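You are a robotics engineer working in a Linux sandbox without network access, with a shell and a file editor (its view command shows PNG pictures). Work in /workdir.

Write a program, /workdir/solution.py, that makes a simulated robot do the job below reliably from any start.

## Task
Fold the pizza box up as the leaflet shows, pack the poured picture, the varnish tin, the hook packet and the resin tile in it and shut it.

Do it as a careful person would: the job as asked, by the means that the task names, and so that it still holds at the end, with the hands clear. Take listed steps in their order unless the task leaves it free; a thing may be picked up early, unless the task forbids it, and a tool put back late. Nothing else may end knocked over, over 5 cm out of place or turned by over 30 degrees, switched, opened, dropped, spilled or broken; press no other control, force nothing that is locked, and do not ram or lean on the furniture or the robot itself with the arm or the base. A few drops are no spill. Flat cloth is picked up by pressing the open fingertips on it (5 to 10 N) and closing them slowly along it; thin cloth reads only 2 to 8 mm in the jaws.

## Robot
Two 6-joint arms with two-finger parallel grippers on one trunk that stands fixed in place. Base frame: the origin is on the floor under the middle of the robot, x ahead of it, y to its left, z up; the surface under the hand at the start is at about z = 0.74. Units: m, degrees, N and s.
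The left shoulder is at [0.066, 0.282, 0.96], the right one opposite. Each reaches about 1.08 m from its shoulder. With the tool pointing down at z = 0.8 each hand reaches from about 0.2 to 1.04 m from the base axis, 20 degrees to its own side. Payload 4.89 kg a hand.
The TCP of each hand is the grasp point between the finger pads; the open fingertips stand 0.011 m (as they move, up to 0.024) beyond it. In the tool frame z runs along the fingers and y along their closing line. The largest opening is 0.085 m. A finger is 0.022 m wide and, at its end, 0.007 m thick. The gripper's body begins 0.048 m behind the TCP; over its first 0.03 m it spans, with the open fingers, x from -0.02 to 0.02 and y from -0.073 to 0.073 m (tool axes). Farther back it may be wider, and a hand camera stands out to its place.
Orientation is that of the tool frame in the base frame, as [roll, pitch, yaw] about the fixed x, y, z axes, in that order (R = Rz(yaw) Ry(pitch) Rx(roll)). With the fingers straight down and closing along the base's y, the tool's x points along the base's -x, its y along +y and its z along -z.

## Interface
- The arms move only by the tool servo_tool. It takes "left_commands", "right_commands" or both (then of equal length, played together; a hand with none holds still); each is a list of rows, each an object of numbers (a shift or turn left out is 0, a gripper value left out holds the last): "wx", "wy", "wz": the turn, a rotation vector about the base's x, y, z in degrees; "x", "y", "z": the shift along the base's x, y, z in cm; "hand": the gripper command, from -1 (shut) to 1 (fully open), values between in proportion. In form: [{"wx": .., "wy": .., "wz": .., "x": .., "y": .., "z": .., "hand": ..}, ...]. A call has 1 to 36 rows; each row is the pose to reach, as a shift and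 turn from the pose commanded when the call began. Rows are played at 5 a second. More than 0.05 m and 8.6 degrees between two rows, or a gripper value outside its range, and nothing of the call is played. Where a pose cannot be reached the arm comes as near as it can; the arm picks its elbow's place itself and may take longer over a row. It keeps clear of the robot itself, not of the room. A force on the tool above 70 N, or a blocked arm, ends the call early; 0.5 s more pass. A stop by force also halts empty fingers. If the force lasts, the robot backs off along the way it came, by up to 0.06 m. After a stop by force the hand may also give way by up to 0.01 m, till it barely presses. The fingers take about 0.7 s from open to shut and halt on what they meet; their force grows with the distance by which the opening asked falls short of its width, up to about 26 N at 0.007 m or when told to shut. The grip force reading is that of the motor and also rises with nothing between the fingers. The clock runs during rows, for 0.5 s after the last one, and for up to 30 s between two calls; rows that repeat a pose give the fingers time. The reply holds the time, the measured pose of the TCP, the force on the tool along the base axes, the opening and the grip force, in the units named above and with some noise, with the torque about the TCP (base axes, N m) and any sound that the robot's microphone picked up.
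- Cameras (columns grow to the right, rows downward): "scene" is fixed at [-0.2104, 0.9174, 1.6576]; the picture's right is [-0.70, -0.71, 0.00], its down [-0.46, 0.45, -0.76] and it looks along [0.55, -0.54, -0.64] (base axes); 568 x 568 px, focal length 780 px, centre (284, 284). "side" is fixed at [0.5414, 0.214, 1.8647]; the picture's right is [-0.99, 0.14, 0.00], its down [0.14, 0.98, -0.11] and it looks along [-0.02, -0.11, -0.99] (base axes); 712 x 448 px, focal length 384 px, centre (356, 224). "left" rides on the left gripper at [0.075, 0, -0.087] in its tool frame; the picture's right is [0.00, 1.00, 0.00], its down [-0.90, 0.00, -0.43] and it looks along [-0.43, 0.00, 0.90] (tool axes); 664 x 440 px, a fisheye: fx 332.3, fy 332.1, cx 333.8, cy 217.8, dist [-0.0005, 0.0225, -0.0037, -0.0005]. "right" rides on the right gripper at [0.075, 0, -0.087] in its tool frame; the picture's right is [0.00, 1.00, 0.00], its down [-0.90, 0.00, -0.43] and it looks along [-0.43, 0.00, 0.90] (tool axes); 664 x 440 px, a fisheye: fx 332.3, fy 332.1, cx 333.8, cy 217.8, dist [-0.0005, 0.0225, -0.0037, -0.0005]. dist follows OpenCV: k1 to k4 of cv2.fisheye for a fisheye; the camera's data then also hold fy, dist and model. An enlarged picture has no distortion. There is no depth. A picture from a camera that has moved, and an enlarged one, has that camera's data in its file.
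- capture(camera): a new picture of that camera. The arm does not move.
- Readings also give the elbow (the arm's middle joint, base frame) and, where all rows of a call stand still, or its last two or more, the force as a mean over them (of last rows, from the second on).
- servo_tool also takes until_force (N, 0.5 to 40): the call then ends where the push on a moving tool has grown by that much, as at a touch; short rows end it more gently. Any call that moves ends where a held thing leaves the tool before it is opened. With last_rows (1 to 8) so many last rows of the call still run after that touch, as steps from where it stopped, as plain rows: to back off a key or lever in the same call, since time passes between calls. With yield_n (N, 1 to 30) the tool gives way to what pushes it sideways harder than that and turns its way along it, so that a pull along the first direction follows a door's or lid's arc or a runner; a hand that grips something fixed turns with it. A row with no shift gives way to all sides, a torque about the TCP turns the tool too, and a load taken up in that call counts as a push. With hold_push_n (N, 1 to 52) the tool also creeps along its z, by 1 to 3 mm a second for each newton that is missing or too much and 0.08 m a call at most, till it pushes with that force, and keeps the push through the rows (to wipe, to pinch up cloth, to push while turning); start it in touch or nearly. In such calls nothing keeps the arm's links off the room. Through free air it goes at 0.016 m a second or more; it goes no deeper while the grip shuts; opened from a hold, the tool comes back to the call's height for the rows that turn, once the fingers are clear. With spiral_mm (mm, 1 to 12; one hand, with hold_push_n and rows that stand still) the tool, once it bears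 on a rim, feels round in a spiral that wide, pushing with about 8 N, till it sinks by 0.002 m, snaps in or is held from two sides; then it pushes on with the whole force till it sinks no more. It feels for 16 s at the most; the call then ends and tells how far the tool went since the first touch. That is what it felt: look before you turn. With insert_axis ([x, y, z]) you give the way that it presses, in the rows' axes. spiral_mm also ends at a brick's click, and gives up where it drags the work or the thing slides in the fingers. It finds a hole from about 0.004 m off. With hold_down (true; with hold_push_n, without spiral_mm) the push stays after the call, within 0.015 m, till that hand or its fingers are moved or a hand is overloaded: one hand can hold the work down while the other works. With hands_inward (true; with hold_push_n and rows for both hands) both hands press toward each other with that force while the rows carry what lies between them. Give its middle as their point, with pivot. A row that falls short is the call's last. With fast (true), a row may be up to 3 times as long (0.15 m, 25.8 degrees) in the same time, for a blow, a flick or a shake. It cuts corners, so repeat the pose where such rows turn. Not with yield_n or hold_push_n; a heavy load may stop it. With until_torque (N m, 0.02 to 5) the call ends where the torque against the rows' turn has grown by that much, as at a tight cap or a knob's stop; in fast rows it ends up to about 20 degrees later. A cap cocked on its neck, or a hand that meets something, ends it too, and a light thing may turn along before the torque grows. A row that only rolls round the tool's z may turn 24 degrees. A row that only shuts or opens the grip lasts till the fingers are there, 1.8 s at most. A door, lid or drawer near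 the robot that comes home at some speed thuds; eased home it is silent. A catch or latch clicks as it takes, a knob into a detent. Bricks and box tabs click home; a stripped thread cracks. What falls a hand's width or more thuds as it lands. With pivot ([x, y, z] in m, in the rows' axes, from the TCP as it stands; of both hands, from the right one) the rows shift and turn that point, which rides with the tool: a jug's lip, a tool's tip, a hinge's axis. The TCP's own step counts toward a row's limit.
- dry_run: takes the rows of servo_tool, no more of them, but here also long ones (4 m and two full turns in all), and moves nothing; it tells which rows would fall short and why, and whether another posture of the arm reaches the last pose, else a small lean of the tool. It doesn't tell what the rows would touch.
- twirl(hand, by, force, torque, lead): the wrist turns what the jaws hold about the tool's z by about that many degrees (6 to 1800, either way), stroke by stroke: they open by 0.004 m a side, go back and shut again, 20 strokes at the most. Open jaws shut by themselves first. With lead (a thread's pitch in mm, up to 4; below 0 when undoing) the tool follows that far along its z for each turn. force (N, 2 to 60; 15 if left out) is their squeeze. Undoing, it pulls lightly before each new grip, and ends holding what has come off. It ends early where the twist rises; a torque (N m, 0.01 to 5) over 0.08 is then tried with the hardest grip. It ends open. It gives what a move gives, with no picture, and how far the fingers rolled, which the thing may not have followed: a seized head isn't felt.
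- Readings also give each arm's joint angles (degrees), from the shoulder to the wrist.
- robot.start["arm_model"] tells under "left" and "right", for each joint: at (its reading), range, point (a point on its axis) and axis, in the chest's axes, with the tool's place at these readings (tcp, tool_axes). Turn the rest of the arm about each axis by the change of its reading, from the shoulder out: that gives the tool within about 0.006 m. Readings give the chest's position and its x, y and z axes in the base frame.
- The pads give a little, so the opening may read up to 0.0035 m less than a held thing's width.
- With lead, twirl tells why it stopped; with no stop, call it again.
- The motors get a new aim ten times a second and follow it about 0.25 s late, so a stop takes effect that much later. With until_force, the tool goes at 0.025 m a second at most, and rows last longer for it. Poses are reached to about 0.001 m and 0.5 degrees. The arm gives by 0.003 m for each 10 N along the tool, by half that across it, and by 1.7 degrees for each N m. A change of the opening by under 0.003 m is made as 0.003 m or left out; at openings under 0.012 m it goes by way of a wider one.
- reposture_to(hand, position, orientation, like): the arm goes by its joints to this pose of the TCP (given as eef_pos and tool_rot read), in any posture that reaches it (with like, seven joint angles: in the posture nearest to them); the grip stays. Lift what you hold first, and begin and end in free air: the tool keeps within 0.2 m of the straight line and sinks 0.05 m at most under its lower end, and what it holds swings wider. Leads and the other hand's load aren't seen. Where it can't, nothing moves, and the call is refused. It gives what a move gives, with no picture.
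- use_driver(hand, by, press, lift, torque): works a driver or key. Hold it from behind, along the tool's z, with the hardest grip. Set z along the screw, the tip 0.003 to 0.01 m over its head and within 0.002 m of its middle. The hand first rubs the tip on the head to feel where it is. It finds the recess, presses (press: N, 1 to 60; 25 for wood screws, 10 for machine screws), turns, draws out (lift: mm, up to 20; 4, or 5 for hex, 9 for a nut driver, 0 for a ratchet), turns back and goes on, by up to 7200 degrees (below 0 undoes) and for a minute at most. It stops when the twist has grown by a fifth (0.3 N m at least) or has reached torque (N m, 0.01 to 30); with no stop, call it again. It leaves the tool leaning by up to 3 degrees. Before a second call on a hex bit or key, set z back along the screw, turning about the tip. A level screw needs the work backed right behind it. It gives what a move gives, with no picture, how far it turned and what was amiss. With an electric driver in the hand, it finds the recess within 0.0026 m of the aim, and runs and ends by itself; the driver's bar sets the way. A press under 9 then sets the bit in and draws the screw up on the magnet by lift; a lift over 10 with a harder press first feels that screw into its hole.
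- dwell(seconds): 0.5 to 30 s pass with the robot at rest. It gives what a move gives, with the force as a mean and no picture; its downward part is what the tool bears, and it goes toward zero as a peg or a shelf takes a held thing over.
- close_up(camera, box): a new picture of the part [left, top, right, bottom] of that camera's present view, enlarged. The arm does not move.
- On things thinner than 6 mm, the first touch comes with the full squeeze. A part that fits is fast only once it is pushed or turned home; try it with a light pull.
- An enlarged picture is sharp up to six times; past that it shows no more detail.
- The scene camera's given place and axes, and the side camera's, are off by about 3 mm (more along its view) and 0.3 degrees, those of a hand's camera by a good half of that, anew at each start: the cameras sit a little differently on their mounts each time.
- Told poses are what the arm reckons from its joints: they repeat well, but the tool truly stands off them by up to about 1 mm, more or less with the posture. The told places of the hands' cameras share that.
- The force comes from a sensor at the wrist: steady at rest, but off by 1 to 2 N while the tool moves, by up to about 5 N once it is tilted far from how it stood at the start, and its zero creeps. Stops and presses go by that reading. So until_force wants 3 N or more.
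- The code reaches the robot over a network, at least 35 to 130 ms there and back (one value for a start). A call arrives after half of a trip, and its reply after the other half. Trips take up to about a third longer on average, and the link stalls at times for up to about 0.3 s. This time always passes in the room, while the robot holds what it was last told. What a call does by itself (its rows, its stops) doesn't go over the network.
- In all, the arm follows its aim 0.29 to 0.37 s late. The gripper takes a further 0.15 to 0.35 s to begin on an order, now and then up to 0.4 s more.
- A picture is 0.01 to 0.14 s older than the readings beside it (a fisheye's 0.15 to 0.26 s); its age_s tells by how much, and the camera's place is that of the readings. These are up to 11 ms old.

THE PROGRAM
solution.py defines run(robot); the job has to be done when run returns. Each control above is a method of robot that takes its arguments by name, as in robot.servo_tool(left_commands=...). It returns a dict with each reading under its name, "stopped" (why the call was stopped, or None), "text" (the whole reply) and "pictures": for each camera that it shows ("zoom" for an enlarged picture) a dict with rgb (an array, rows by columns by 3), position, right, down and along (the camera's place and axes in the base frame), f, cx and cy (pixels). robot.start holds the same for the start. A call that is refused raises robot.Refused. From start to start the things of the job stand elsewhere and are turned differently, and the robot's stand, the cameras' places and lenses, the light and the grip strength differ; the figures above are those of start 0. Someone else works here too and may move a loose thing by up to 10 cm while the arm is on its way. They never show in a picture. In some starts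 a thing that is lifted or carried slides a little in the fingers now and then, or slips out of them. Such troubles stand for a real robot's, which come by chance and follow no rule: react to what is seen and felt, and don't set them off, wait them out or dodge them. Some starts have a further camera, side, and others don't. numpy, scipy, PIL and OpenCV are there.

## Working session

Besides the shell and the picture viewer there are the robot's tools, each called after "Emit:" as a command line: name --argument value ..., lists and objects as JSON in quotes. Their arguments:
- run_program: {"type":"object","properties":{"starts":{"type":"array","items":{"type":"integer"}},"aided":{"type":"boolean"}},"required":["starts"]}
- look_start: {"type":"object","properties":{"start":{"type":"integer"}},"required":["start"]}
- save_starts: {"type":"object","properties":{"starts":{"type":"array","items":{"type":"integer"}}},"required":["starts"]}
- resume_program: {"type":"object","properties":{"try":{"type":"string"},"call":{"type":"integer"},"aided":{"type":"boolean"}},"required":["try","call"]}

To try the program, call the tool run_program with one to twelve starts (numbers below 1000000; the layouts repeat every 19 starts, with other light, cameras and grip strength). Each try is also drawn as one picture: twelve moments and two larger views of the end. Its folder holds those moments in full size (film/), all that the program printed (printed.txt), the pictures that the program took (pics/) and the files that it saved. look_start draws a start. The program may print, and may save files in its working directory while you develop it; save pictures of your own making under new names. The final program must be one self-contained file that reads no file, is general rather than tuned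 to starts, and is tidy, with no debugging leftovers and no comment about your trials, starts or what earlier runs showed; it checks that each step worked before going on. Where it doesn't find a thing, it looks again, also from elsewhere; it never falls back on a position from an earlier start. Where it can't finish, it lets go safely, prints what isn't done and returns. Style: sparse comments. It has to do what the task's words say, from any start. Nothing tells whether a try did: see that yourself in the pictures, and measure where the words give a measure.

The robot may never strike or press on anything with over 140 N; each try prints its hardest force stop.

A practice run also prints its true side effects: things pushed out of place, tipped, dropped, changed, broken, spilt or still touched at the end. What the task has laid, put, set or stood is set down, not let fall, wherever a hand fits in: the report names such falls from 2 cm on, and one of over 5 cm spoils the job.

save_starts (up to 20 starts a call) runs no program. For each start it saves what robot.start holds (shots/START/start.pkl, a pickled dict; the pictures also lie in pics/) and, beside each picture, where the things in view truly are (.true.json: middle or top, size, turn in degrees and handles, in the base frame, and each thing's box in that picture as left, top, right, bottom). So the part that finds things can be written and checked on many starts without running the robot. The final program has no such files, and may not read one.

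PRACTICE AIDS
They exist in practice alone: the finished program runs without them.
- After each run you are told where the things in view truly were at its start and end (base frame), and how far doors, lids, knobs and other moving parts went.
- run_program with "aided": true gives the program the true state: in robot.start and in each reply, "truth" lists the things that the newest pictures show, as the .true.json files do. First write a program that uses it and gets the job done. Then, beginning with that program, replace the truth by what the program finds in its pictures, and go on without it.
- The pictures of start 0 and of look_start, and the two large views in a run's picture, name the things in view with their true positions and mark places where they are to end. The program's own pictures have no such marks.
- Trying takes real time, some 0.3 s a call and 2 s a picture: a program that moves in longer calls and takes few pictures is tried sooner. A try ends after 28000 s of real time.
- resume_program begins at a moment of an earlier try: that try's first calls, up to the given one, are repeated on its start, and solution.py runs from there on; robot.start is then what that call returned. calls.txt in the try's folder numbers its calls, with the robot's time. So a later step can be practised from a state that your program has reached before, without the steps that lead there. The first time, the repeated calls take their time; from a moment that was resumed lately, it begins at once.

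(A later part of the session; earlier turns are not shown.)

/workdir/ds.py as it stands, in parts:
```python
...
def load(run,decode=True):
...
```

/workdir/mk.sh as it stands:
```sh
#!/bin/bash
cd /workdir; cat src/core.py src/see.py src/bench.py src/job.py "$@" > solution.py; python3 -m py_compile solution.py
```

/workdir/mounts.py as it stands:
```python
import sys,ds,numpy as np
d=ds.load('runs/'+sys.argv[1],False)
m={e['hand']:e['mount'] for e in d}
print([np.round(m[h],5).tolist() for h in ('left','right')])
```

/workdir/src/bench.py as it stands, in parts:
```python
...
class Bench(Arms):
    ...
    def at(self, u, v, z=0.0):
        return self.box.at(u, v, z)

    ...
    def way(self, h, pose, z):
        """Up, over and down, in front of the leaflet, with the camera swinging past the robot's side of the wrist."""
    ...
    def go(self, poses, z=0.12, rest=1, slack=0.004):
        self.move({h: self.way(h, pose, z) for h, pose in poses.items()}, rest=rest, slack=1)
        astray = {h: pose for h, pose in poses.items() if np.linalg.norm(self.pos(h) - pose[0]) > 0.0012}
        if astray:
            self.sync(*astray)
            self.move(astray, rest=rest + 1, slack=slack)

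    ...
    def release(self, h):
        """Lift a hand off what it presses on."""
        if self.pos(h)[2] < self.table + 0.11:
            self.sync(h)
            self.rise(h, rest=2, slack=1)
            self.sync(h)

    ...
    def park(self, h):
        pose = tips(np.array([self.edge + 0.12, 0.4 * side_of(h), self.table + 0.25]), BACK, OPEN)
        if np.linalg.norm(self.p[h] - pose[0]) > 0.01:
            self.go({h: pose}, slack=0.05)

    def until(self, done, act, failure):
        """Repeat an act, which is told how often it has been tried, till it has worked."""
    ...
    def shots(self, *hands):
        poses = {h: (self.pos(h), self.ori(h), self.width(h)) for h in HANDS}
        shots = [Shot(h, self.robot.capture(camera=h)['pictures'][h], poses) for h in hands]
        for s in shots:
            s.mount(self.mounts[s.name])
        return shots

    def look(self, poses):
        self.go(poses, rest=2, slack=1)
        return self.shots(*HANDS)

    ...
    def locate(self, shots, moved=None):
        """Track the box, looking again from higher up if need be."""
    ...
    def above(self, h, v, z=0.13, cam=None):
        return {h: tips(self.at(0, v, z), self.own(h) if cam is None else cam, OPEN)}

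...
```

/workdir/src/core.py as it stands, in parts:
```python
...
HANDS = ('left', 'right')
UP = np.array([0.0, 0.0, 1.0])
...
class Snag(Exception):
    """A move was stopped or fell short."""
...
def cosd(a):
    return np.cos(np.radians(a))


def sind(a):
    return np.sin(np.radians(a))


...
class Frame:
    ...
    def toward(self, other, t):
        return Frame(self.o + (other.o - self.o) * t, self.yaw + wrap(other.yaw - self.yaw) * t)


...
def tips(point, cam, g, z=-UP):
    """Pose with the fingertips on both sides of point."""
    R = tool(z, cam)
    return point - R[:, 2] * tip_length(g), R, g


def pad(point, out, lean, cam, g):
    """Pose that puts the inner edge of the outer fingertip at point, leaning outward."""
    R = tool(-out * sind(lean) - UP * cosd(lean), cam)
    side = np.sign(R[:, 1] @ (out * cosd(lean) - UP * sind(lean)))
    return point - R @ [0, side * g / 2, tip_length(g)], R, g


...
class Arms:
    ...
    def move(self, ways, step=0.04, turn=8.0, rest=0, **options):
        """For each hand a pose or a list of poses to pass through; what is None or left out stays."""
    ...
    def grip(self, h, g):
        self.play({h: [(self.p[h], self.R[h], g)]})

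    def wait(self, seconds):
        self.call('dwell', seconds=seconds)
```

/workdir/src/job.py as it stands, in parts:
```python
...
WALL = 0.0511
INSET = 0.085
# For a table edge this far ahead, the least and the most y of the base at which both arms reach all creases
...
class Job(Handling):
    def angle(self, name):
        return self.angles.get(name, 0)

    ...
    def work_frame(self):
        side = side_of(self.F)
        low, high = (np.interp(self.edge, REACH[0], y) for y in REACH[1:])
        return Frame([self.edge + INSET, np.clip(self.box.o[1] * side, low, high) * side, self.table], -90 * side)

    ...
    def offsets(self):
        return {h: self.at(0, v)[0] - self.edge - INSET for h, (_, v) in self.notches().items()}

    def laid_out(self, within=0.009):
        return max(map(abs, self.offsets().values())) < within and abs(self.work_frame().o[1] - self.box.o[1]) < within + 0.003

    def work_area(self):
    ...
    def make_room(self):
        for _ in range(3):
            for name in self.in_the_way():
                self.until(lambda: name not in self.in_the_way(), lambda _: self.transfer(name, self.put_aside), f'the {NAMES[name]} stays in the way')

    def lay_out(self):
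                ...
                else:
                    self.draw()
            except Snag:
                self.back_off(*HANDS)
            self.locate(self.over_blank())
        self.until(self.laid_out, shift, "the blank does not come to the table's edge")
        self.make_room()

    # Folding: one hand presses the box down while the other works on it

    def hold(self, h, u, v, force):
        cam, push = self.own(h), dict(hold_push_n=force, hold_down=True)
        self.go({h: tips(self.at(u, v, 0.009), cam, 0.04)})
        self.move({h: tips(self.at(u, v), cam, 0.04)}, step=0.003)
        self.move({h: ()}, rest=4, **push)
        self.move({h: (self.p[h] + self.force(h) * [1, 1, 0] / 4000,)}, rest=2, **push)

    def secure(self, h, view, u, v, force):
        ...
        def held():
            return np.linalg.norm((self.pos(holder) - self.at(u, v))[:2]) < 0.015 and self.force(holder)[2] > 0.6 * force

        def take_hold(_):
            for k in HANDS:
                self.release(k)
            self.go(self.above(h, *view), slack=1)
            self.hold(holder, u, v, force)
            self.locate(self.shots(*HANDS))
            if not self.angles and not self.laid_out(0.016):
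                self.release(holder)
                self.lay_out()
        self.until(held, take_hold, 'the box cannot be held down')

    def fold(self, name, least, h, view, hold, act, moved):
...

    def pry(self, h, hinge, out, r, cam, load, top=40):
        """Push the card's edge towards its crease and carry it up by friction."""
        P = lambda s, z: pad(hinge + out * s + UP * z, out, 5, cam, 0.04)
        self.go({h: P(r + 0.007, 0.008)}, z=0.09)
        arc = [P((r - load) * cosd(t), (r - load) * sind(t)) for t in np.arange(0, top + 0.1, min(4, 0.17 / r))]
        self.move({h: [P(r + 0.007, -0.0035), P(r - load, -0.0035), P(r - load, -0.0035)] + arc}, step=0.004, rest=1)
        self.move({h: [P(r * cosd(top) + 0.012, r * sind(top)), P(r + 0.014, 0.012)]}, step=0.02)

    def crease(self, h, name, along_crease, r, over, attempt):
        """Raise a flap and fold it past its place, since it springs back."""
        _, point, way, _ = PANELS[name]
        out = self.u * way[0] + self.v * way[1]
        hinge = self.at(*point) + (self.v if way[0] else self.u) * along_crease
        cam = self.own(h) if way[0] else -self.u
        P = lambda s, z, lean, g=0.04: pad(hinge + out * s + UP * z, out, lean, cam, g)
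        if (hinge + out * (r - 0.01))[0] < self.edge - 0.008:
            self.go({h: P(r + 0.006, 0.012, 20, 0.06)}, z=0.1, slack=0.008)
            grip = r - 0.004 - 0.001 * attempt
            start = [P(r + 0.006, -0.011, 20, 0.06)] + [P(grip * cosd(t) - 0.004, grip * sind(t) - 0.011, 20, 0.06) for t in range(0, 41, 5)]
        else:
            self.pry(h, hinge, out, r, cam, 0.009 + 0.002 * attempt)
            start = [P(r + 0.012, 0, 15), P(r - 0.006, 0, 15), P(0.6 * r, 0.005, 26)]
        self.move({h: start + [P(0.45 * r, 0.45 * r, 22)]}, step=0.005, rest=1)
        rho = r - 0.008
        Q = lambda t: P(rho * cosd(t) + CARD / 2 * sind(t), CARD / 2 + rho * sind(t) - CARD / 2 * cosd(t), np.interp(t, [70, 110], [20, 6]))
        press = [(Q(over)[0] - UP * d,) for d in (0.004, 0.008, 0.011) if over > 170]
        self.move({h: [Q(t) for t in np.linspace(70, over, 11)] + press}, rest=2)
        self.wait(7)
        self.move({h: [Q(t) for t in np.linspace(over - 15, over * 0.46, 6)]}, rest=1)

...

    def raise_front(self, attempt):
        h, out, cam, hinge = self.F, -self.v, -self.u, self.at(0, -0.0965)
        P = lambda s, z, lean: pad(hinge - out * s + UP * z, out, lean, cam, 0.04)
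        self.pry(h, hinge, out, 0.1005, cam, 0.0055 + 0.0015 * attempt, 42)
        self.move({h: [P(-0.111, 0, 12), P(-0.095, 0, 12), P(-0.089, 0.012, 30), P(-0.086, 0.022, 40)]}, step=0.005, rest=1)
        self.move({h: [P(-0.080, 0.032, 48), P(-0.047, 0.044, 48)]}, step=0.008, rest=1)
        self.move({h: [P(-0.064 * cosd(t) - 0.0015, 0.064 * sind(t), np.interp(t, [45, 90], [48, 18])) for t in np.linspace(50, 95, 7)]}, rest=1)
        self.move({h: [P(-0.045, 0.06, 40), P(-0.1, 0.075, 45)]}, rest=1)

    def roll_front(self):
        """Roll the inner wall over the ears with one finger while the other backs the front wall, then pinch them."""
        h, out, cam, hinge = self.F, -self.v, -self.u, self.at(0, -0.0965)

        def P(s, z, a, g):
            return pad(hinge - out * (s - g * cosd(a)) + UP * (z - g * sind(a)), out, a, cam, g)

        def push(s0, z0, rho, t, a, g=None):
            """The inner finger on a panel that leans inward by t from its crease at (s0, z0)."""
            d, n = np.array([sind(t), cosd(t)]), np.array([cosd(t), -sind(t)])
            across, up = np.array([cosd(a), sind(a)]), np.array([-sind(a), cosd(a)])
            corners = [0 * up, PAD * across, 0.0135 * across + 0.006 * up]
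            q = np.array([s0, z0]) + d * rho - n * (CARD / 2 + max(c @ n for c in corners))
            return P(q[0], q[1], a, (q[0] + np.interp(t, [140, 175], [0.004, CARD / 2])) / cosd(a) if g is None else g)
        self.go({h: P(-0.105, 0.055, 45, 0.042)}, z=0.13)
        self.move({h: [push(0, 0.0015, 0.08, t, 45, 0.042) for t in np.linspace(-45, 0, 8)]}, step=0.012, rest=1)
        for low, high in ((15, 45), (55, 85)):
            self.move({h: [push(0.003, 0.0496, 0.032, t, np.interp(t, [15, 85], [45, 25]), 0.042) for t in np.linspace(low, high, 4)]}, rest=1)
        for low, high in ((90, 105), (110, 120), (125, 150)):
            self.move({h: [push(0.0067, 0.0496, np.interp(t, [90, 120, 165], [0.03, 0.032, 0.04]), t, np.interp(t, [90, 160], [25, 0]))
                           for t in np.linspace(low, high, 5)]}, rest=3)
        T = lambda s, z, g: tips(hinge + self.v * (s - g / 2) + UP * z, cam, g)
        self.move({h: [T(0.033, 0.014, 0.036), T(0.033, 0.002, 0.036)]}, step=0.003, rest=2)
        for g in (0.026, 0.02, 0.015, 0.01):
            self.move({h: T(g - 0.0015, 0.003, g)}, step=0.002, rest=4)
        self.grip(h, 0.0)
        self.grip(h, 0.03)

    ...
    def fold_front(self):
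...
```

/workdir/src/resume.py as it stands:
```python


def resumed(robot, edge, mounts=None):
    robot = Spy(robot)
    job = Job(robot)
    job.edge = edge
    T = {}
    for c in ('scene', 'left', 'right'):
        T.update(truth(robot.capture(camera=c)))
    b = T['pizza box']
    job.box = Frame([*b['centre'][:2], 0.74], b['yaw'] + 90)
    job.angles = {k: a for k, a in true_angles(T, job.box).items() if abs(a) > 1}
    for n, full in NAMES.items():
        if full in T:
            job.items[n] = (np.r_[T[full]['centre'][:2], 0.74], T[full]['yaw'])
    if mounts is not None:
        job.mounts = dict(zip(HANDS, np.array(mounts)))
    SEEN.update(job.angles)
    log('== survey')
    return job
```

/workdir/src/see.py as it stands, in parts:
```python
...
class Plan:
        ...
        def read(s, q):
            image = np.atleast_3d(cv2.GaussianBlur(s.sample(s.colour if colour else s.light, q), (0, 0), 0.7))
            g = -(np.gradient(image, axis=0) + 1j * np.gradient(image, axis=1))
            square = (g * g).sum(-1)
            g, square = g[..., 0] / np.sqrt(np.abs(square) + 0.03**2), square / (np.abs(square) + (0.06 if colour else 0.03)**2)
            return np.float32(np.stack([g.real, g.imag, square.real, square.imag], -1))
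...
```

```bash
cd /workdir && W=165 ./L 20 crease_lid raise_lid 039 | head -14; W=165 ./L 20 fold_sides fold_ears 039 | head -32
```

```text
#### /workdir/runs/039_start20
== crease_lid
512 rise<release L[-3 56 99]f[-0 0 -0]w39 box[0.4 0.8]y1 !!['stopped in row 3 (right hand): the held thing left the tool; the commanded pose is now the measured one'
513 rise<release L[-1 54 120]f[-0 1 -1]w39 box[0.4 0.8]y1 
514 rise<release L[-1 54 120]f[-0 0 -1]w39 box[0.4 0.8]y1 
517 go<take_hold L[-0 300 141]f[-0 0 -0]w85 box[0.4 0.8]y1 
522 go<hold F[1 171 31]f[1 0 -0]w40 box[0.4 0.8]y1 
523 go<hold F[0 170 32]f[1 0 -0]w40 box[0.4 0.8]y1 
525 hold<take_hold F[0 170 26]f[-1 -1 5]w40 box[0.4 0.8]y1 
527 hold<take_hold F[1 171 24]f[-6 -7 49]w43 box[-34.6 0.7]y11 
528 hold<take_hold F[0 170 24]f[-6 -1 50]w43 box[-34.6 0.7]y11 
    track ok c0.77 moved[-34 1]y10.2 box[-0.9 -0.6]y0 
534 go<crease F[3 173 24]f[-5 -2 50]w43 L[-110 285 41]f[0 1 0]w60 box[-0.9 -0.6]y0 
539 crease<fold F[4 173 24]f[-5 -2 50]w43 L[-96 286 45]f[-3 2 -3]w41 w-=49 box[-1.0 0.3]y0 
#### /workdir/runs/039_start20
== fold_sides
155 go<take_hold F[-0 -80 141]f[0 1 1]w85 box[0.2 -0.1]y1 
160 go<hold L[0 64 31]f[0 0 -0]w40 box[0.2 -0.1]y1 
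161 hold<take_hold L[0 65 27]f[-2 2 9]w40 box[0.2 -0.1]y1 
163 hold<take_hold L[2 65 25]f[-7 8 50]w43 box[0.2 -0.1]y1 
164 hold<take_hold L[1 64 25]f[-5 4 49]w43 box[0.2 -0.1]y1 
    track ok c0.96 moved[0 -0]y0.1 box[-0.1 0.3]y0 
167 go<crease F[-124 -50 41]f[0 0 0]w60 L[0 65 25]f[-4 4 48]w43 box[-0.1 0.3]y0 
172 crease<fold F[-104 -51 49]f[-3 -1 -2]w40 L[1 65 25]f[-4 2 49]w43 s-=51 box[0.9 -0.7]y-1 
177 crease<fold F[-36 -50 24]f[-5 1 8]w44 L[2 65 25]f[-1 3 49]w43 s-=158 e--=-72 e-+=-72 box[5.9 0.3]y-2 
184 wait<crease F[-37 -50 24]f[-5 1 8]w43 L[2 65 25]f[-1 3 48]w43 box[6.9 0.3]y-2 
186 crease<fold F[-43 -50 54]f[2 -2 3]w42 L[2 65 25]f[-1 3 49]w43 s-=128 e--=-39 e-+=-39 box[6.9 0.3]y-2 !!['stopped in row 3 (left hand): the held thing left the to
187 crease<fold F[-61 -50 63]f[0 -2 3]w42 L[2 65 25]f[-1 3 49]w43 s-=102 box[6.9 0.3]y-2 
188 crease<fold F[-88 -50 67]f[0 -0 4]w41 L[2 65 25]f[-1 3 49]w43 s-=63 box[6.9 0.3]y-2 
192 go<look F[-0 -80 139]f[-0 0 1]w85 L[2 65 25]f[-1 3 49]w43 s-=74 box[6.9 0.3]y-2 
194 go<look F[1 -80 141]f[0 -0 1]w85 L[2 65 25]f[-1 3 49]w43 box[6.9 0.3]y-2 
    track ok c0.87 moved[6 -0]y-1.7 box[0.6 0.5]y0 s-=72/74 e--=-40/-39 e-+=-41/-39
197 go<crease F[-123 -51 40]f[0 -0 1]w60 L[-2 65 25]f[-1 3 49]w43 box[0.6 0.5]y0 
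202 crease<fold F[-102 -50 50]f[0 -1 1]w40 L[-2 65 25]f[-1 3 50]w43 box[0.6 0.5]y0 
206 crease<fold F[-43 -50 32]f[-30 -2 37]w47 L[-2 65 25]f[2 2 49]w43 e--=-79 s-=162 e-+=-79 box[0.6 0.5]y0 
214 wait<crease F[-33 -50 24]f[-0 -0 10]w43 L[-0 65 25]f[4 2 49]w43 s-=157 e--=-70 e-+=-70 box[2.6 0.4]y-1 
216 crease<fold F[-86 -50 67]f[1 -0 2]w39 L[-0 65 25]f[3 3 49]w43 s-=59 e--=-44 e-+=-44 box[2.6 0.4]y-1 
219 go<look F[-0 -80 141]f[-1 0 0]w85 L[-0 65 25]f[3 3 49]w43 s-=77 box[2.6 0.4]y-1 
    track ok c0.87 moved[3 0]y-0.8 box[-0.2 0.3]y-0 s-=78/77 e--=-44/-44 e-+=-43/-44
222 go<crease F[-123 -50 40]f[0 -0 1]w60 L[-2 65 25]f[3 2 49]w43 box[-0.2 0.3]y-0 
227 crease<fold F[-102 -50 50]f[1 -0 0]w40 L[-2 65 25]f[3 3 49]w43 box[-0.2 0.3]y-0 
232 crease<fold F[-43 -50 32]f[-30 -2 39]w46 L[-2 65 25]f[3 3 50]w43 e--=-79 s-=162 e-+=-79 box[-0.2 0.3]y-0 
239 wait<crease F[-43 -50 31]f[-31 -4 34]w47 L[-2 65 25]f[5 4 49]w44 box[1.8 0.2]y-0 
241 crease<fold F[-87 -50 68]f[0 -0 1]w40 L[-1 65 25]f[4 4 51]w43 s-=97 e--=-45 e-+=-45 box[1.8 0.2]y-0 
244 go<look F[0 -80 141]f[0 0 1]w85 L[-1 65 25]f[3 4 51]w43 box[1.8 0.2]y-0 
    track ok c0.84 moved[1 -0]y-0.5 box[0.3 0.2]y0 s-=97/97 e--=-45/-45 e-+=-45/-45
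```

```bash
cd /workdir && for s in 22 40 47 51 48; do W=150 ./L $s fold_sides fold_ears 039 | grep -E "####|wait<crease|s[+-]=1[5-9]|track" | sed 's/e[+-][+-]=[-0-9\/]*//g' | cut -c1-130 | head -9; done
```

```text
#### /workdir/runs/039_start22
    track ok c0.97 moved[0 -0]y-0.1 box[0.7 1.1]y-1 
178 crease<fold F[-42 -50 32]f[-26 -1 30]w46 L[-0 65 25]f[-3 3 48]w43  s-=162  box[2.7 1.0]y0 
186 wait<crease F[-36 -50 24]f[-5 1 8]w44 L[2 65 24]f[-1 3 49]w43 s-=159   box[6.7 1.0]y1 
    track ok c0.93 moved[6 0]y1.5 box[0.7 0.9]y-0 s-=75/75  
206 crease<fold F[-42 -50 33]f[-26 -5 36]w46 L[-2 65 24]f[1 2 47]w43  s-=162  box[0.7 0.9]y-0 
214 wait<crease F[-42 -50 32]f[-28 -5 34]w46 L[-2 65 24]f[2 2 47]w44 box[1.7 0.8]y-0 
    track ok c0.94 moved[1 0]y0.1 box[0.8 0.7]y-0 s-=97/97  
236 crease<fold F[43 -50 32]f[17 -1 22]w45 L[-4 65 24]f[-3 1 52]w43  s+=161  box[-2.2 0.8]y-1 
#### /workdir/runs/039_start40
    track ok c0.95 moved[0 -0]y0.1 box[1.2 0.0]y-0 
132 crease<fold F[-40 -49 32]f[-24 -3 30]w46 L[1 65 24]f[-4 3 50]w44 s-=162   box[4.2 -1.0]y-0 
140 wait<crease F[-35 -49 24]f[-6 -0 9]w44 L[3 65 24]f[-0 2 49]w44 s-=159   box[7.2 0.0]y-1 
    track ok c0.87 moved[6 -0]y-1.1 box[0.9 0.2]y-0 s-=76/76  
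162 crease<fold F[-40 -49 34]f[-21 -5 34]w45 L[-2 65 23]f[2 1 47]w44 s-=162   box[0.9 0.2]y-0 
170 wait<crease F[-40 -49 33]f[-23 -4 33]w45 L[-1 66 23]f[4 0 47]w45 box[1.9 0.2]y-0 
    track ok c0.86 moved[1 -0]y-0.2 box[1.8 0.2]y0 s-=97/97  
193 crease<fold F[43 -49 33]f[15 0 20]w44 L[-4 66 24]f[-2 1 50]w44 s+=161   box[-1.2 0.3]y1 
#### /workdir/runs/039_start47
    track ok c0.94 moved[-0 -0]y0.0 box[0.9 0.8]y0 
142 crease<fold F[-42 -50 30]f[-23 -3 25]w48 L[1 65 23]f[-3 1 48]w44  s-=162  box[3.9 0.8]y-1 
149 wait<crease F[-37 -49 23]f[-7 1 6]w46 L[2 65 23]f[-0 1 50]w45 s-=159   box[6.9 0.8]y-1 
    track ok c0.80 moved[6 0]y-1.2 box[1.3 0.5]y1 s-=95/95  
173 crease<fold F[42 -49 32]f[16 0 20]w46 L[-3 65 23]f[-3 1 51]w45 s+=161   box[-1.7 0.6]y2 
181 wait<crease F[42 -50 31]f[16 0 20]w46 L[-3 65 23]f[-4 1 51]w45 box[-2.7 0.6]y2 
    track ok c0.74 moved[-4 -1]y1.3 box[1.1 1.2]y0 s+=96/96   
#### /workdir/runs/039_start51
    track ok c0.85 moved[0 -1]y0.1 box[-0.4 0.5]y-0 
192 crease<fold F[-42 -50 30]f[-25 -3 27]w49 L[1 65 23]f[-4 3 49]w45 s-=162   box[2.6 0.5]y-0 
199 wait<crease F[-41 -50 28]f[-23 -4 20]w48 L[3 65 23]f[-1 2 48]w46 box[5.6 0.5]y-1 
    track ok c0.89 moved[6 -0]y-1.3 box[0.3 0.7]y0 s-=97/96  
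223 crease<fold F[42 -49 32]f[14 1 18]w46 L[-3 65 23]f[-3 2 50]w45 s+=161   box[-2.7 0.8]y1 
231 wait<crease F[42 -50 32]f[14 1 18]w46 L[-3 65 23]f[-4 1 50]w46 box[-3.7 0.8]y1 
    track ok c0.86 moved[-3 -0]y1.3 box[-0.7 1.0]y-0 s+=96/96  
#### /workdir/runs/039_start48
    track ok c0.63 moved[0 -0]y0.1 box[0.5 -0.2]y0 
    track ok c0.87 moved[-2 1]y-0.1 box[1.2 -0.1]y0 
    track ok c0.79 moved[-1 1]y0.0 box[1.3 -0.6]y0 
    track ok c0.61 moved[0 1]y0.2 box[0.2 -0.2]y0 
196 wait<crease F[-38 -50 22]f[-10 -4 5]w60 L[2 67 -10]f[10 3 9]w88 box[8.2 14.8]y-18 
    track ok c0.85 moved[8 15]y-17.8 box[0.3 -0.7]y-0 s-=78/79  
    track ok c0.75 moved[-1 -0]y-0.1 box[1.2 -0.3]y-0 
    track ok c0.85 moved[-0 2]y0.3 box[0.7 -0.8]y-0 
```

```bash
cd /workdir && cat > jumps.py <<'EOF'
import sys,glob,ds,numpy as np
for run in sorted(glob.glob('runs/'+sys.argv[1]+'*')):
    try: d=ds.load(run,False)
    except Exception as e: continue
    last={}; out=[]
    for e in d:
        for n,t in e['truth'].items():
            if n in('pizza box','poured picture','varnish tin','hook packet','resin tile'):
                c=np.array(t['centre'][:2]) 
                if n in last and np.linalg.norm(c-last[n][0])>0.012:
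                    inside='pizza box' in last and np.linalg.norm(c-last['pizza box'][0])<0.09 and n!='pizza box'
                    if not inside: out.append(f"{n.split()[-1]}@{last[n][2]:.0f}-{e['clock']:.0f}:{np.round((c-last[n][0])*1000).astype(int).tolist()},{t['yaw']-last[n][1]:.0f}")
                last[n]=(c,t['yaw'],e['clock'])
    print(run[5:],' '.join(out))
EOF
python3 jumps.py 039; python3 jumps.py 036
```

```text
039_start20 picture@47-68:[11, 56],-18 tile@78-100:[-14, -28],-80 tin@109-130:[7, 65],0 box@133-151:[-109, 62],348 box@510-528:[-35, 1],-350
039_start22 picture@48-69:[6, 32],-19 packet@79-100:[60, -116],66 tin@109-130:[204, 198],15 box@134-151:[-101, -12],22
039_start40 packet@60-84:[0, -124],71 box@89-105:[-88, -85],360
039_start47 picture@49-71:[-20, 22],-26 tin@78-98:[37, 106],1 box@102-116:[-53, 71],4
039_start48 picture@53-75:[-7, 50],30 tin@82-103:[-4, 43],0 box@107-122:[-65, 52],349 box@176-201:[8, -15],-18
039_start51 picture@53-77:[-121, 45],77 packet@88-110:[29, -56],56 tin@120-144:[21, 375],-330 box@148-164:[-196, -34],-358
036_start19 tile@52-71:[26, -46],9 box@75-88:[-71, -22],-353
036_start42 tin@52-72:[-4, 38],-16 box@77-92:[-154, -7],-17
```

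```bash
cd /workdir && python3 - <<'EOF'
import re
s=open('src/job.py').read()
s=s.replace("""        self.go({h: tips(self.at(u, v, 0.009), cam, 0.04)})
        self.move({h: tips(self.at(u, v), cam, 0.04)}, step=0.003)
""","""        self.go({h: tips(self.at(u, v, 0.009), cam, 0.0)})
        self.move({h: tips(self.at(u, v), cam, 0.0)}, step=0.003)
""")
s=s.replace("""        press = [(Q(over)[0] - UP * d,) for d in (0.004, 0.008, 0.011) if over > 170]
        self.move({h: [Q(t) for t in np.linspace(70, over, 11)] + press}, rest=2)
""","""        self.move({h: [Q(t) for t in np.linspace(70, over, 11)]}, rest=2)
""")
open('src/job.py','w').write(s)
EOF
grep -n " 16[0-9]\.[0-9]" runs/039_start20/calls.txt | head -8; grep -n " 5[12][0-9]\.[0-9]" runs/039_start20/calls.txt | head -12; python3 mounts.py 039_start20
cat > src/x.py <<'EOF'


def run(robot):
    self = resumed(robot, 0.38)
    self.release(self.L)
    self.hold(self.L, 0, 0.065, 40)
    self.crease(self.F, ('side', -1), -0.05, 0.0475, 174, 0)
    self.go(self.above(self.F, -0.08))
    self.wait(3)
    self.crease(self.F, ('side', 1), -0.05, 0.0475, 174, 0)
    self.go(self.above(self.F, -0.08))
    self.wait(3)
    self.release(self.L)
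EOF
./mk.sh src/log.py src/resume.py src/x.py
```

```text
83:83 161.3 s servo_tool
84:84 163.0 s servo_tool
85:85 164.3 s servo_tool
86:86 164.4 s capture
87:87 164.6 s capture
88:88 167.4 s servo_tool
227:227 510.4 s servo_tool
228:228 510.6 s capture
229:229 510.7 s capture
230:230 512.0 s servo_tool
231:231 512.9 s servo_tool
232:232 514.0 s servo_tool
233:233 517.4 s servo_tool
234:234 521.9 s servo_tool
235:235 523.2 s servo_tool
236:236 524.6 s servo_tool
237:237 526.9 s servo_tool
238:238 528.2 s servo_tool
[[0.00079, -0.00045, 0.00066, 0.00208, -0.00079, 0.00164], [-0.00214, -0.00024, 0.00292, -0.0004, -0.00082, -0.00081]]
```

Emit:
resume_program --try "039_start20" --call 87 --aided true

```text
start 20: the program ran to its end; ended at 239 s after 28 calls; force stops 0; side effects: none; picture: runs/041_start20/film.png
truly, at the start (base frame, m): pizza box middle [0.572, 0.042, 0.741], turned -168.0 degrees; poured picture middle [0.689, 0.344, 0.748], turned -72.0 degrees; pizza box inside top [0.573, 0.04, 0.743], turned -168.0 degrees; varnish tin middle [0.551, 0.335, 0.749], turned 110.0 degrees; hook packet middle [0.447, -0.361, 0.749], turned 35.0 degrees; resin tile middle [0.711, -0.352, 0.748], turned -10.0 degrees; pizza box lid middle [0.623, -0.189, 0.741], turned to 0.0 degrees (shut 90.0, open 0.0); pizza box right lid wing middle [0.521, -0.215, 0.741], turned to 0.0 degrees (shut 90.0, open 0.0); pizza box back wall middle [0.599, -0.076, 0.741], turned to -0.0 degrees (shut 90.0, open 0.0); pizza box right back ear middle [0.486, -0.1, 0.741], turned to 0.0 degrees (shut 90.0, open 0.0); pizza box lid flap middle [0.647, -0.297, 0.741], turned to 0.0 degrees (shut 90.0, open 0.0); pizza box left lid wing middle [0.727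, -0.169, 0.741], turned to 0.0 degrees (shut 90.0, open 0.0); pizza box inner wall middle [0.535, 0.213, 0.741], turned to 0.0 degrees (shut 90.0, open 0.0); pizza box left back ear middle [0.711, -0.05, 0.741], turned to 0.0 degrees (shut 90.0, open 0.0); pizza box wall top middle [0.541, 0.187, 0.741], turned to -0.0 degrees (shut 90.0, open 0.0); pizza box front wall middle [0.546, 0.16, 0.741], turned to -0.0 degrees (shut 90.0, open 0.0)
truly, at the end (base frame, m): pizza box middle [0.458, 0.103, 0.742], turned -178.0 degrees; poured picture middle [0.7, 0.4, 0.748], turned -90.0 degrees; pizza box inside top [0.459, 0.101, 0.743], turned -178.0 degrees; varnish tin middle [0.558, 0.4, 0.749], turned 110.0 degrees; hook packet middle [0.447, -0.361, 0.749], turned 35.0 degrees; resin tile middle [0.697, -0.38, 0.748], turned -90.0 degrees; pizza box back wall middle [0.462, -0.018, 0.742], turned to 0.0 degrees (shut 90.0, open 0.0); pizza box left side middle [0.548, 0.106, 0.766], turned to 93.4 degrees (shut 90.0, open 0.0); pizza box right side middle [0.369, 0.1, 0.766], turned to 95.2 degrees (shut 90.0, open 0.0); pizza box left back ear middle [0.569, -0.008, 0.766], turned to -39.0 degrees (shut 90.0, open 0.0); pizza box right back ear middle [0.354, -0.013, 0.767], turned to -44.3 degrees (shut 90.0, open 0.0); pizza box front wall middle [0.454, 0.224, 0.742], turned to 0.0 degrees (shut 90.0, open 0.0); pizza box wall top middle [0.454, 0.251, 0.742], turned to 0.0 degrees (shut 90.0, open 0.0); pizza box left front ear middle [0.563, 0.223, 0.767], turned to -39.0 degrees (shut 90.0, open 0.0); pizza box right front ear middle [0.345, 0.214, 0.767], turned to -44.3 degrees (shut 90.0, open 0.0); pizza box inner wall middle [0.453, 0.278, 0.742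], turned to 0.0 degrees (shut 90.0, open 0.0)
truly, parts that move: pizza box lid turns from 90 (shut) to 0 (open) degrees: 0 at the start, -0.1 to 0 on the way, -0 at the end; pizza box right lid wing turns from 90 (shut) to 0 (open) degrees: 0 at the start, 0 to 0 on the way, 0 at the end; pizza box back wall turns from 90 (shut) to 0 (open) degrees: -0 at the start, -0 to -0 on the way, 0 at the end; pizza box right back ear turns from 90 (shut) to 0 (open) degrees: 0 at the start, -78.5 to 0 on the way, -44.3 at the end; pizza box lid flap turns from 90 (shut) to 0 (open) degrees: 0 at the start, 0 to 0 on the way, 0 at the end; pizza box left lid wing turns from 90 (shut) to 0 (open) degrees: 0 at the start, 0 to 0 on the way, 0 at the end; pizza box inner wall turns from 90 (shut) to 0 (open) degrees: 0 at the start, 0 to 0 on the way, 0 at the end; pizza box left back ear turns from 90 (shut) to 0 (open) degrees: 0 at the start, -70.9 to 0.1 on the way, -39 at the end
```

```bash
cd /workdir && ./L | sed 's/ e[+-][+-]=[-0-9\/]*//g' | cut -c1-130
```

```text
#### /workdir/runs/041_start20
== survey
166 rise<release L[-3 67 98]f[-0 0 0]w39 box[0.0 0.0]y0 !!['stopped in row 4 (right hand): the held thing left the tool; the comma
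167 rise<release L[0 65 120]f[-1 0 -0]w39 box[0.0 0.0]y0 
168 rise<release L[-0 65 120]f[-0 0 -0]w39 box[0.0 0.0]y0 
170 go<hold L[-0 65 33]f[-0 0 -0]w0 box[0.0 0.0]y0 
172 hold L[0 65 27]f[-2 1 5]w0 box[0.0 0.0]y0 
174 hold L[0 65 27]f[-9 8 42]w0 box[0.0 0.0]y0 
175 hold L[0 65 27]f[-3 1 39]w0 box[0.0 0.0]y0 
178 go<crease F[-123 -50 40]f[1 0 1]w60 L[0 65 27]f[-4 1 39]w0 box[0.0 0.0]y0 
182 crease F[-103 -50 49]f[-3 2 -2]w40 L[1 65 27]f[-0 0 38]w0 s-=52 box[1.0 -0.0]y-1 
186 crease F[-35 -50 38]f[-6 -0 19]w41 L[1 65 27]f[-0 2 40]w0 s-=161 box[1.0 -0.0]y-1 
194 wait<crease F[-35 -50 38]f[-6 -0 19]w42 L[1 65 27]f[0 2 40]w0 box[2.0 -0.0]y-1 
196 crease F[-87 -50 68]f[1 -0 1]w40 L[1 65 27]f[-1 2 41]w0 s-=95 box[2.0 -0.0]y-1 
199 go F[0 -80 141]f[0 0 0]w85 L[1 65 27]f[-1 2 40]w0 box[2.0 -0.0]y-1 
202 wait L[1 65 27]f[-1 2 41]w0 box[2.0 -0.0]y-1 
205 go<pry F[128 -50 32]f[1 1 0]w40 L[1 65 27]f[-1 2 41]w0 box[2.0 -0.0]y-1 
210 pry<crease F[104 -50 48]f[0 0 0]w40 L[0 65 26]f[-3 2 41]w0 s+=4 box[-1.0 0.0]y0 
211 pry<crease F[135 -50 36]f[0 0 1]w40 L[0 65 26]f[-4 2 41]w0 box[-1.0 0.0]y0 
215 crease F[106 -51 51]f[8 1 1]w41 L[-2 65 26]f[-8 1 40]w0 s+=43 box[-5.0 0.0]y2 
219 crease F[40 -50 40]f[8 0 18]w42 L[-2 65 26]f[-8 1 39]w0 s+=150 box[-5.0 0.0]y2 
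226 wait<crease F[38 -50 37]f[4 1 12]w41 L[-1 65 26]f[-7 0 40]w0 s+=158 box[-5.0 0.0]y2 
229 crease F[88 -50 67]f[-0 1 0]w41 L[-1 65 26]f[-6 2 40]w0 s+=94 box[-4.0 0.0]y2 
232 go F[1 -80 140]f[1 0 1]w85 L[-1 65 26]f[-5 2 39]w0 box[-4.0 0.0]y2 
233 go F[0 -80 141]f[1 0 0]w85 L[-1 65 26]f[-5 2 39]w0 box[-4.0 0.0]y2 
237 wait L[-1 65 26]f[-4 2 39]w0 box[-4.0 0.0]y2 
239 rise<release L[-2 67 103]f[0 0 -1]w0 box[-5.0 1.0]y2 
```

```bash
cd /workdir
cat > src/x.py <<'EOF'


def run(robot):
    self = resumed(robot, 0.38)
    self.go(self.above(self.L, 0.3), slack=1)
    self.hold(self.F, 0, 0.17, 50)
    self.wait(3)
    self.release(self.F)
EOF
./mk.sh src/log.py src/resume.py src/x.py
```

```text
(no output)
```

Emit:
resume_program --try "039_start20" --call 232 --aided true

```text
start 20: the program ran to its end; ended at 532 s after 10 calls; force stops 0; side effects: none; picture: runs/042_start20/film.png
truly, at the start (base frame, m): pizza box middle [0.572, 0.042, 0.741], turned -168.0 degrees; poured picture middle [0.689, 0.344, 0.748], turned -72.0 degrees; pizza box inside top [0.573, 0.04, 0.743], turned -168.0 degrees; varnish tin middle [0.551, 0.335, 0.749], turned 110.0 degrees; hook packet middle [0.447, -0.361, 0.749], turned 35.0 degrees; resin tile middle [0.711, -0.352, 0.748], turned -10.0 degrees; pizza box lid middle [0.623, -0.189, 0.741], turned to 0.0 degrees (shut 90.0, open 0.0); pizza box right lid wing middle [0.521, -0.215, 0.741], turned to 0.0 degrees (shut 90.0, open 0.0); pizza box back wall middle [0.599, -0.076, 0.741], turned to -0.0 degrees (shut 90.0, open 0.0); pizza box right back ear middle [0.486, -0.1, 0.741], turned to 0.0 degrees (shut 90.0, open 0.0); pizza box lid flap middle [0.647, -0.297, 0.741], turned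 to 0.0 degrees (shut 90.0, open 0.0); pizza box left lid wing middle [0.727, -0.169, 0.741], turned to 0.0 degrees (shut 90.0, open 0.0); pizza box inner wall middle [0.535, 0.213, 0.741], turned to 0.0 degrees (shut 90.0, open 0.0); pizza box left back ear middle [0.711, -0.05, 0.741], turned to 0.0 degrees (shut 90.0, open 0.0); pizza box wall top middle [0.541, 0.187, 0.741], turned to -0.0 degrees (shut 90.0, open 0.0); pizza box front wall middle [0.546, 0.16, 0.741], turned to -0.0 degrees (shut 90.0, open 0.0)
truly, at the end (base frame, m): pizza box middle [0.466, 0.104, 0.742], turned 178.0 degrees; poured picture middle [0.7, 0.4, 0.748], turned -90.0 degrees; pizza box inside top [0.466, 0.102, 0.743], turned 178.0 degrees; varnish tin middle [0.558, 0.4, 0.749], turned 110.0 degrees; hook packet middle [0.447, -0.361, 0.749], turned 35.0 degrees; resin tile middle [0.697, -0.38, 0.748], turned -90.0 degrees; pizza box back wall middle [0.462, -0.017, 0.742], turned to -0.0 degrees (shut 90.0, open 0.0); pizza box lid middle [0.459, -0.132, 0.741], turned to 0.0 degrees (shut 90.0, open 0.0); pizza box left back ear middle [0.528, 0.007, 0.765], turned to 85.8 degrees (shut 90.0, open 0.0); pizza box right back ear middle [0.399, 0.011, 0.765], turned to 86.4 degrees (shut 90.0, open 0.0); pizza box lid flap middle [0.456, -0.243, 0.742], turned to 0.1 degrees (shut 90.0, open 0.0); pizza box right lid wing middle [0.353, -0.133, 0.741], turned to -0.0 degrees (shut 90.0, open 0.0); pizza box left lid wing middle [0.565, -0.138, 0.742], turned to 0.2 degrees (shut 90.0, open 0.0); pizza box right side middle [0.374, 0.107, 0.766], turned to 90.0 degrees (shut 90.0, open 0.0); pizza box left side middle [0.557, 0.102, 0.766], turned to 90.0 degrees (shut 90.0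, open 0.0); pizza box wall top middle [0.468, 0.198, 0.789], turned to 91.5 degrees (shut 90.0, open 0.0)
truly, parts that move: pizza box lid turns from 90 (shut) to 0 (open) degrees: 0 at the start, -0.4 to 0.1 on the way, 0 at the end; pizza box right lid wing turns from 90 (shut) to 0 (open) degrees: 0 at the start, 0 to 0 on the way, -0 at the end; pizza box back wall turns from 90 (shut) to 0 (open) degrees: -0 at the start, -0.1 to 0.4 on the way, -0 at the end; pizza box right back ear turns from 90 (shut) to 0 (open) degrees: 0 at the start, -78.9 to 146.9 on the way, 86.4 at the end; pizza box lid flap turns from 90 (shut) to 0 (open) degrees: 0 at the start, 0 to 0.1 on the way, 0.1 at the end; pizza box left lid wing turns from 90 (shut) to 0 (open) degrees: 0 at the start, 0 to 0.2 on the way, 0.2 at the end; pizza box inner wall turns from 90 (shut) to 0 (open) degrees: 0 at the start, -0.6 to 100.6 on the way, 87.7 at the end; pizza box left back ear turns from 90 (shut) to 0 (open) degrees: 0 at the start, -77.9 to 145.9 on the way, 85.8 at the end
```

```bash
cd /workdir && ./L | sed 's/ e[+-][+-]=[-0-9\/]*//g' | cut -c1-130
```

```text
#### /workdir/runs/042_start20
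== survey
518 go L[0 300 140]f[-0 0 -0]w85 box[0.0 0.0]y0 
522 go<hold F[-0 170 33]f[1 0 -0]w0 box[0.0 0.0]y0 
524 hold F[-0 170 26]f[-1 -1 4]w0 box[0.0 0.0]y0 
525 hold F[-0 171 25]f[-11 -10 50]w0 box[0.0 0.0]y0 
527 hold F[-1 170 25]f[-3 -2 48]w0 box[0.0 0.0]y0 
530 wait F[-1 170 25]f[-3 -2 49]w0 box[0.0 0.0]y0 
532 rise<release F[-3 168 98]f[1 1 -0]w0 box[-1.0 -1.0]y-1 
```

```bash
cd /workdir && python3 - <<'EOF'
s=open('src/job.py').read()
def rep(a,b):
    global s
    assert s.count(a)==1,(s.count(a),a)
    s=s.replace(a,b)
rep("INSET = 0.085","INSET = 0.071")
rep("""    def laid_out(self, within=0.009):
        return max(map(abs, self.offsets().values())) < within and abs(self.work_frame().o[1] - self.box.o[1]) < within + 0.003
""","""    def laid_out(self, slack=0.0):
        off = self.offsets()
        return off[self.F] < 0.005 and max(map(abs, off.values())) < 0.009 + slack and abs(self.work_frame().o[1] - self.box.o[1]) < 0.012 + slack
""")
rep("""    # Folding: one hand presses""","""    def put_back(self):
        \"\"\"Bring a box that has shifted back to its place, by a wall if one stands.\"\"\"
        if self.angle(('side', -1)) < 70:
            return self.lay_out()
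        self.make_room()
        h, goal, locked = self.F, self.work_frame(), self.angle('inner') == 90
        P = lambda box, z, g: tips(box.at(0, -0.093, z), -box.u, g) if locked else tips(box.at(-0.0915, -0.02, z), -box.v, g)
        self.go({h: P(self.box, 0.018, 0.045)})
        self.grip(h, 0.0)
        self.move({h: [P(self.box.toward(goal, t), 0.019, 0.0) for t in np.linspace(0, 1, 4)]}, step=0.012, turn=3, rest=2)
        self.box = goal
        self.grip(h, 0.04)
        self.locate(self.look(self.above(h, -0.03, 0.15)))

    # Folding: one hand presses""")
rep("""            for k in HANDS:
                self.release(k)
            self.go(self.above(h, *view), slack=1)
            self.hold(holder, u, v, force)
            self.locate(self.shots(*HANDS))
            if not self.angles and not self.laid_out(0.016):
                self.release(holder)
                self.lay_out()
        self.until(held, take_hold, 'the box cannot be held down')
""","""            for k in HANDS:
                self.release(k)
            if not self.laid_out(0.014):
                self.park(self.L)
                self.put_back()
            self.go(self.above(h, *view), slack=1)
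            self.hold(holder, u, v, force)
            self.locate(self.shots(*HANDS))
        self.until(lambda: held() and self.laid_out(0.014), take_hold, 'the box cannot be held down')
""")
rep("""    def pry(self, h, hinge, out, r, cam, load, top=40):
""","""    def pry(self, h, hinge, out, r, cam, load):
""")
rep("for t in np.arange(0, top + 0.1, min(4, 0.17 / r))]","for t in np.linspace(0, 40, 12)]")
rep("[P(r * cosd(top) + 0.012, r * sind(top)), P(r + 0.014, 0.012)]","[P(r * cosd(40) + 0.012, r * sind(40)), P(r + 0.014, 0.012)]")
rep("""            self.pry(h, hinge, out, r, cam, 0.009 + 0.002 * attempt)
""","""            self.pry(h, hinge - cam * 0.03 * abs(way[0]), out, r, cam, 0.009 + 0.002 * attempt)
""")
a=s.index("    def raise_front"); b=s.index("    def roll_front")
s=s[:a]+'''    def raise_front(self, attempt):
        """Get a finger under the corner that overhangs the table, and swing the front wall up."""
        h, corner = self.F, min(-0.082, self.edge - 0.0145 - self.at(0, -0.197)[0])
        P = lambda u, r, t, lean: pad(self.at(u, -0.0965 - r * cosd(t), r * sind(t)), -self.v, lean, -self.u, 0.04)
        self.go({h: P(corner, 0.11, 5, 38)}, z=0.09)
        if self.move({h: P(corner, 0.109, -4.7, 38)}, step=0.004, until_force=6):
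            raise Snag("the table's edge is in the way")
        self.move({h: [P(corner, 0.092, -5.6, 38), P(corner, 0.089, 8, 42), P(corner, 0.084, 22, 48), P(corner, 0.064, 43, 48)]}, step=0.006, rest=1)
        self.move({h: P(0, 0.064, 48, 48)}, step=0.015)
        self.move({h: [P(0, 0.064, t, np.interp(t, [45, 90], [48, 18])) for t in np.linspace(55, 93.5, 6)]}, rest=1)
        self.move({h: [P(0, 0.075, 53, 40), P(0, 0.125, 37, 45)]}, rest=1)

'''+s[b:]
rep("def raise_front(self, attempt):","def raise_front(self, _):")
open('src/job.py','w').write(s)
EOF
cat > src/x.py <<'EOF'


def run(robot):
    self = resumed(robot, 0.579, [[-0.00114, -0.00066, -0.00132, 0.00195, -0.00173, -0.00215], [-0.00114, -0.00043, 0.00165, 0.00039, 0.00349, -0.0006]])
    self.fold_front()
EOF
./mk.sh src/log.py src/resume.py src/x.py
```

```text
(no output)
```

Emit:
resume_program --try "039_start40" --call 154 --aided true

```text
start 40: the program ran to its end; ended at 484 s after 57 calls; force stops 0; side effects: home box is still touched; picture: runs/043_start40/film.png
truly, at the start (base frame, m): pizza box middle [0.754, 0.126, 0.741], turned -180.0 degrees; poured picture middle [0.709, 0.497, 0.748], turned 111.0 degrees; pizza box inside top [0.754, 0.124, 0.743], turned -180.0 degrees; varnish tin middle [0.681, 0.389, 0.749], turned 101.0 degrees; hook packet middle [0.781, -0.316, 0.749], turned 19.0 degrees; resin tile middle [0.954, -0.25, 0.748], turned 139.0 degrees; pizza box right lid wing middle [0.65, -0.115, 0.741], turned to 0.0 degrees (shut 90.0, open 0.0); pizza box right back ear middle [0.639, 0.004, 0.741], turned to 0.0 degrees (shut 90.0, open 0.0); pizza box lid middle [0.756, -0.111, 0.741], turned to 0.0 degrees (shut 90.0, open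 0.0); pizza box right front ear middle [0.637, 0.247, 0.741], turned to -0.0 degrees (shut 90.0, open 0.0); pizza box back wall middle [0.755, 0.005, 0.741], turned to -0.0 degrees (shut 90.0, open 0.0); pizza box right side middle [0.638, 0.125, 0.741], turned to 0.0 degrees (shut 90.0, open 0.0); pizza box lid flap middle [0.757, -0.222, 0.741], turned to 0.0 degrees (shut 90.0, open 0.0); pizza box inner wall middle [0.752, 0.301, 0.741], turned to 0.0 degrees (shut 90.0, open 0.0); pizza box wall top middle [0.752, 0.274, 0.741], turned to -0.0 degrees (shut 90.0, open 0.0); pizza box front wall middle [0.753, 0.246, 0.741], turned to -0.0 degrees (shut 90.0, open 0.0)
truly, at the end (base frame, m): pizza box middle [0.652, 0.036, 0.741], turned -180.0 degrees; poured picture middle [0.709, 0.497, 0.748], turned 111.0 degrees; pizza box inside top [0.652, 0.034, 0.743], turned -180.0 degrees; varnish tin middle [0.681, 0.389, 0.749], turned 101.0 degrees; hook packet middle [0.781, -0.44, 0.749], turned 90.0 degrees; resin tile middle [0.954, -0.25, 0.748], turned 139.0 degrees; pizza box back wall middle [0.652, -0.085, 0.741], turned to 0.0 degrees (shut 90.0, open 0.0); pizza box right back ear middle [0.588, -0.059, 0.765], turned to 85.8 degrees (shut 90.0, open 0.0); pizza box left back ear middle [0.717, -0.059, 0.765], turned to 85.1 degrees (shut 90.0, open 0.0); pizza box wall top middle [0.651, 0.13, 0.789], turned to 92.2 degrees (shut 90.0, open 0.0); pizza box right side middle [0.56, 0.036, 0.766], turned to 90.0 degrees (shut 90.0, open 0.0); pizza box left side middle [0.743, 0.036, 0.766], turned to 90.0 degrees (shut 90.0, open 0.0); pizza box front wall middle [0.651, 0.133, 0.766], turned to 89.4 degrees (shut 90.0, open 0.0); pizza box inner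 wall middle [0.651, 0.126, 0.766], turned to 86.9 degrees (shut 90.0, open 0.0); pizza box right front ear middle [0.589, 0.129, 0.766], turned to 89.6 degrees (shut 90.0, open 0.0); pizza box left front ear middle [0.714, 0.13, 0.766], turned to 89.6 degrees (shut 90.0, open 0.0)
truly, parts that move: pizza box right lid wing turns from 90 (shut) to 0 (open) degrees: 0 at the start, 0 to 0 on the way, 0 at the end; pizza box right back ear turns from 90 (shut) to 0 (open) degrees: 0 at the start, 0 to 85.8 on the way, 85.8 at the end; pizza box lid turns from 90 (shut) to 0 (open) degrees: 0 at the start, 0 to 0 on the way, 0 at the end; pizza box right front ear turns from 90 (shut) to 0 (open) degrees: -0 at the start, -0 to 90.1 on the way, 89.6 at the end; pizza box back wall turns from 90 (shut) to 0 (open) degrees: -0 at the start, -0 to -0 on the way, 0 at the end; pizza box right side turns from 90 (shut) to 0 (open) degrees: 0 at the start, 0 to 90 on the way, 90 at the end; pizza box lid flap turns from 90 (shut) to 0 (open) degrees: 0 at the start, 0 to 0 on the way, 0 at the end; pizza box inner wall turns from 90 (shut) to 0 (open) degrees: 0 at the start, 0 to 109.3 on the way, 86.9 at the end
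```

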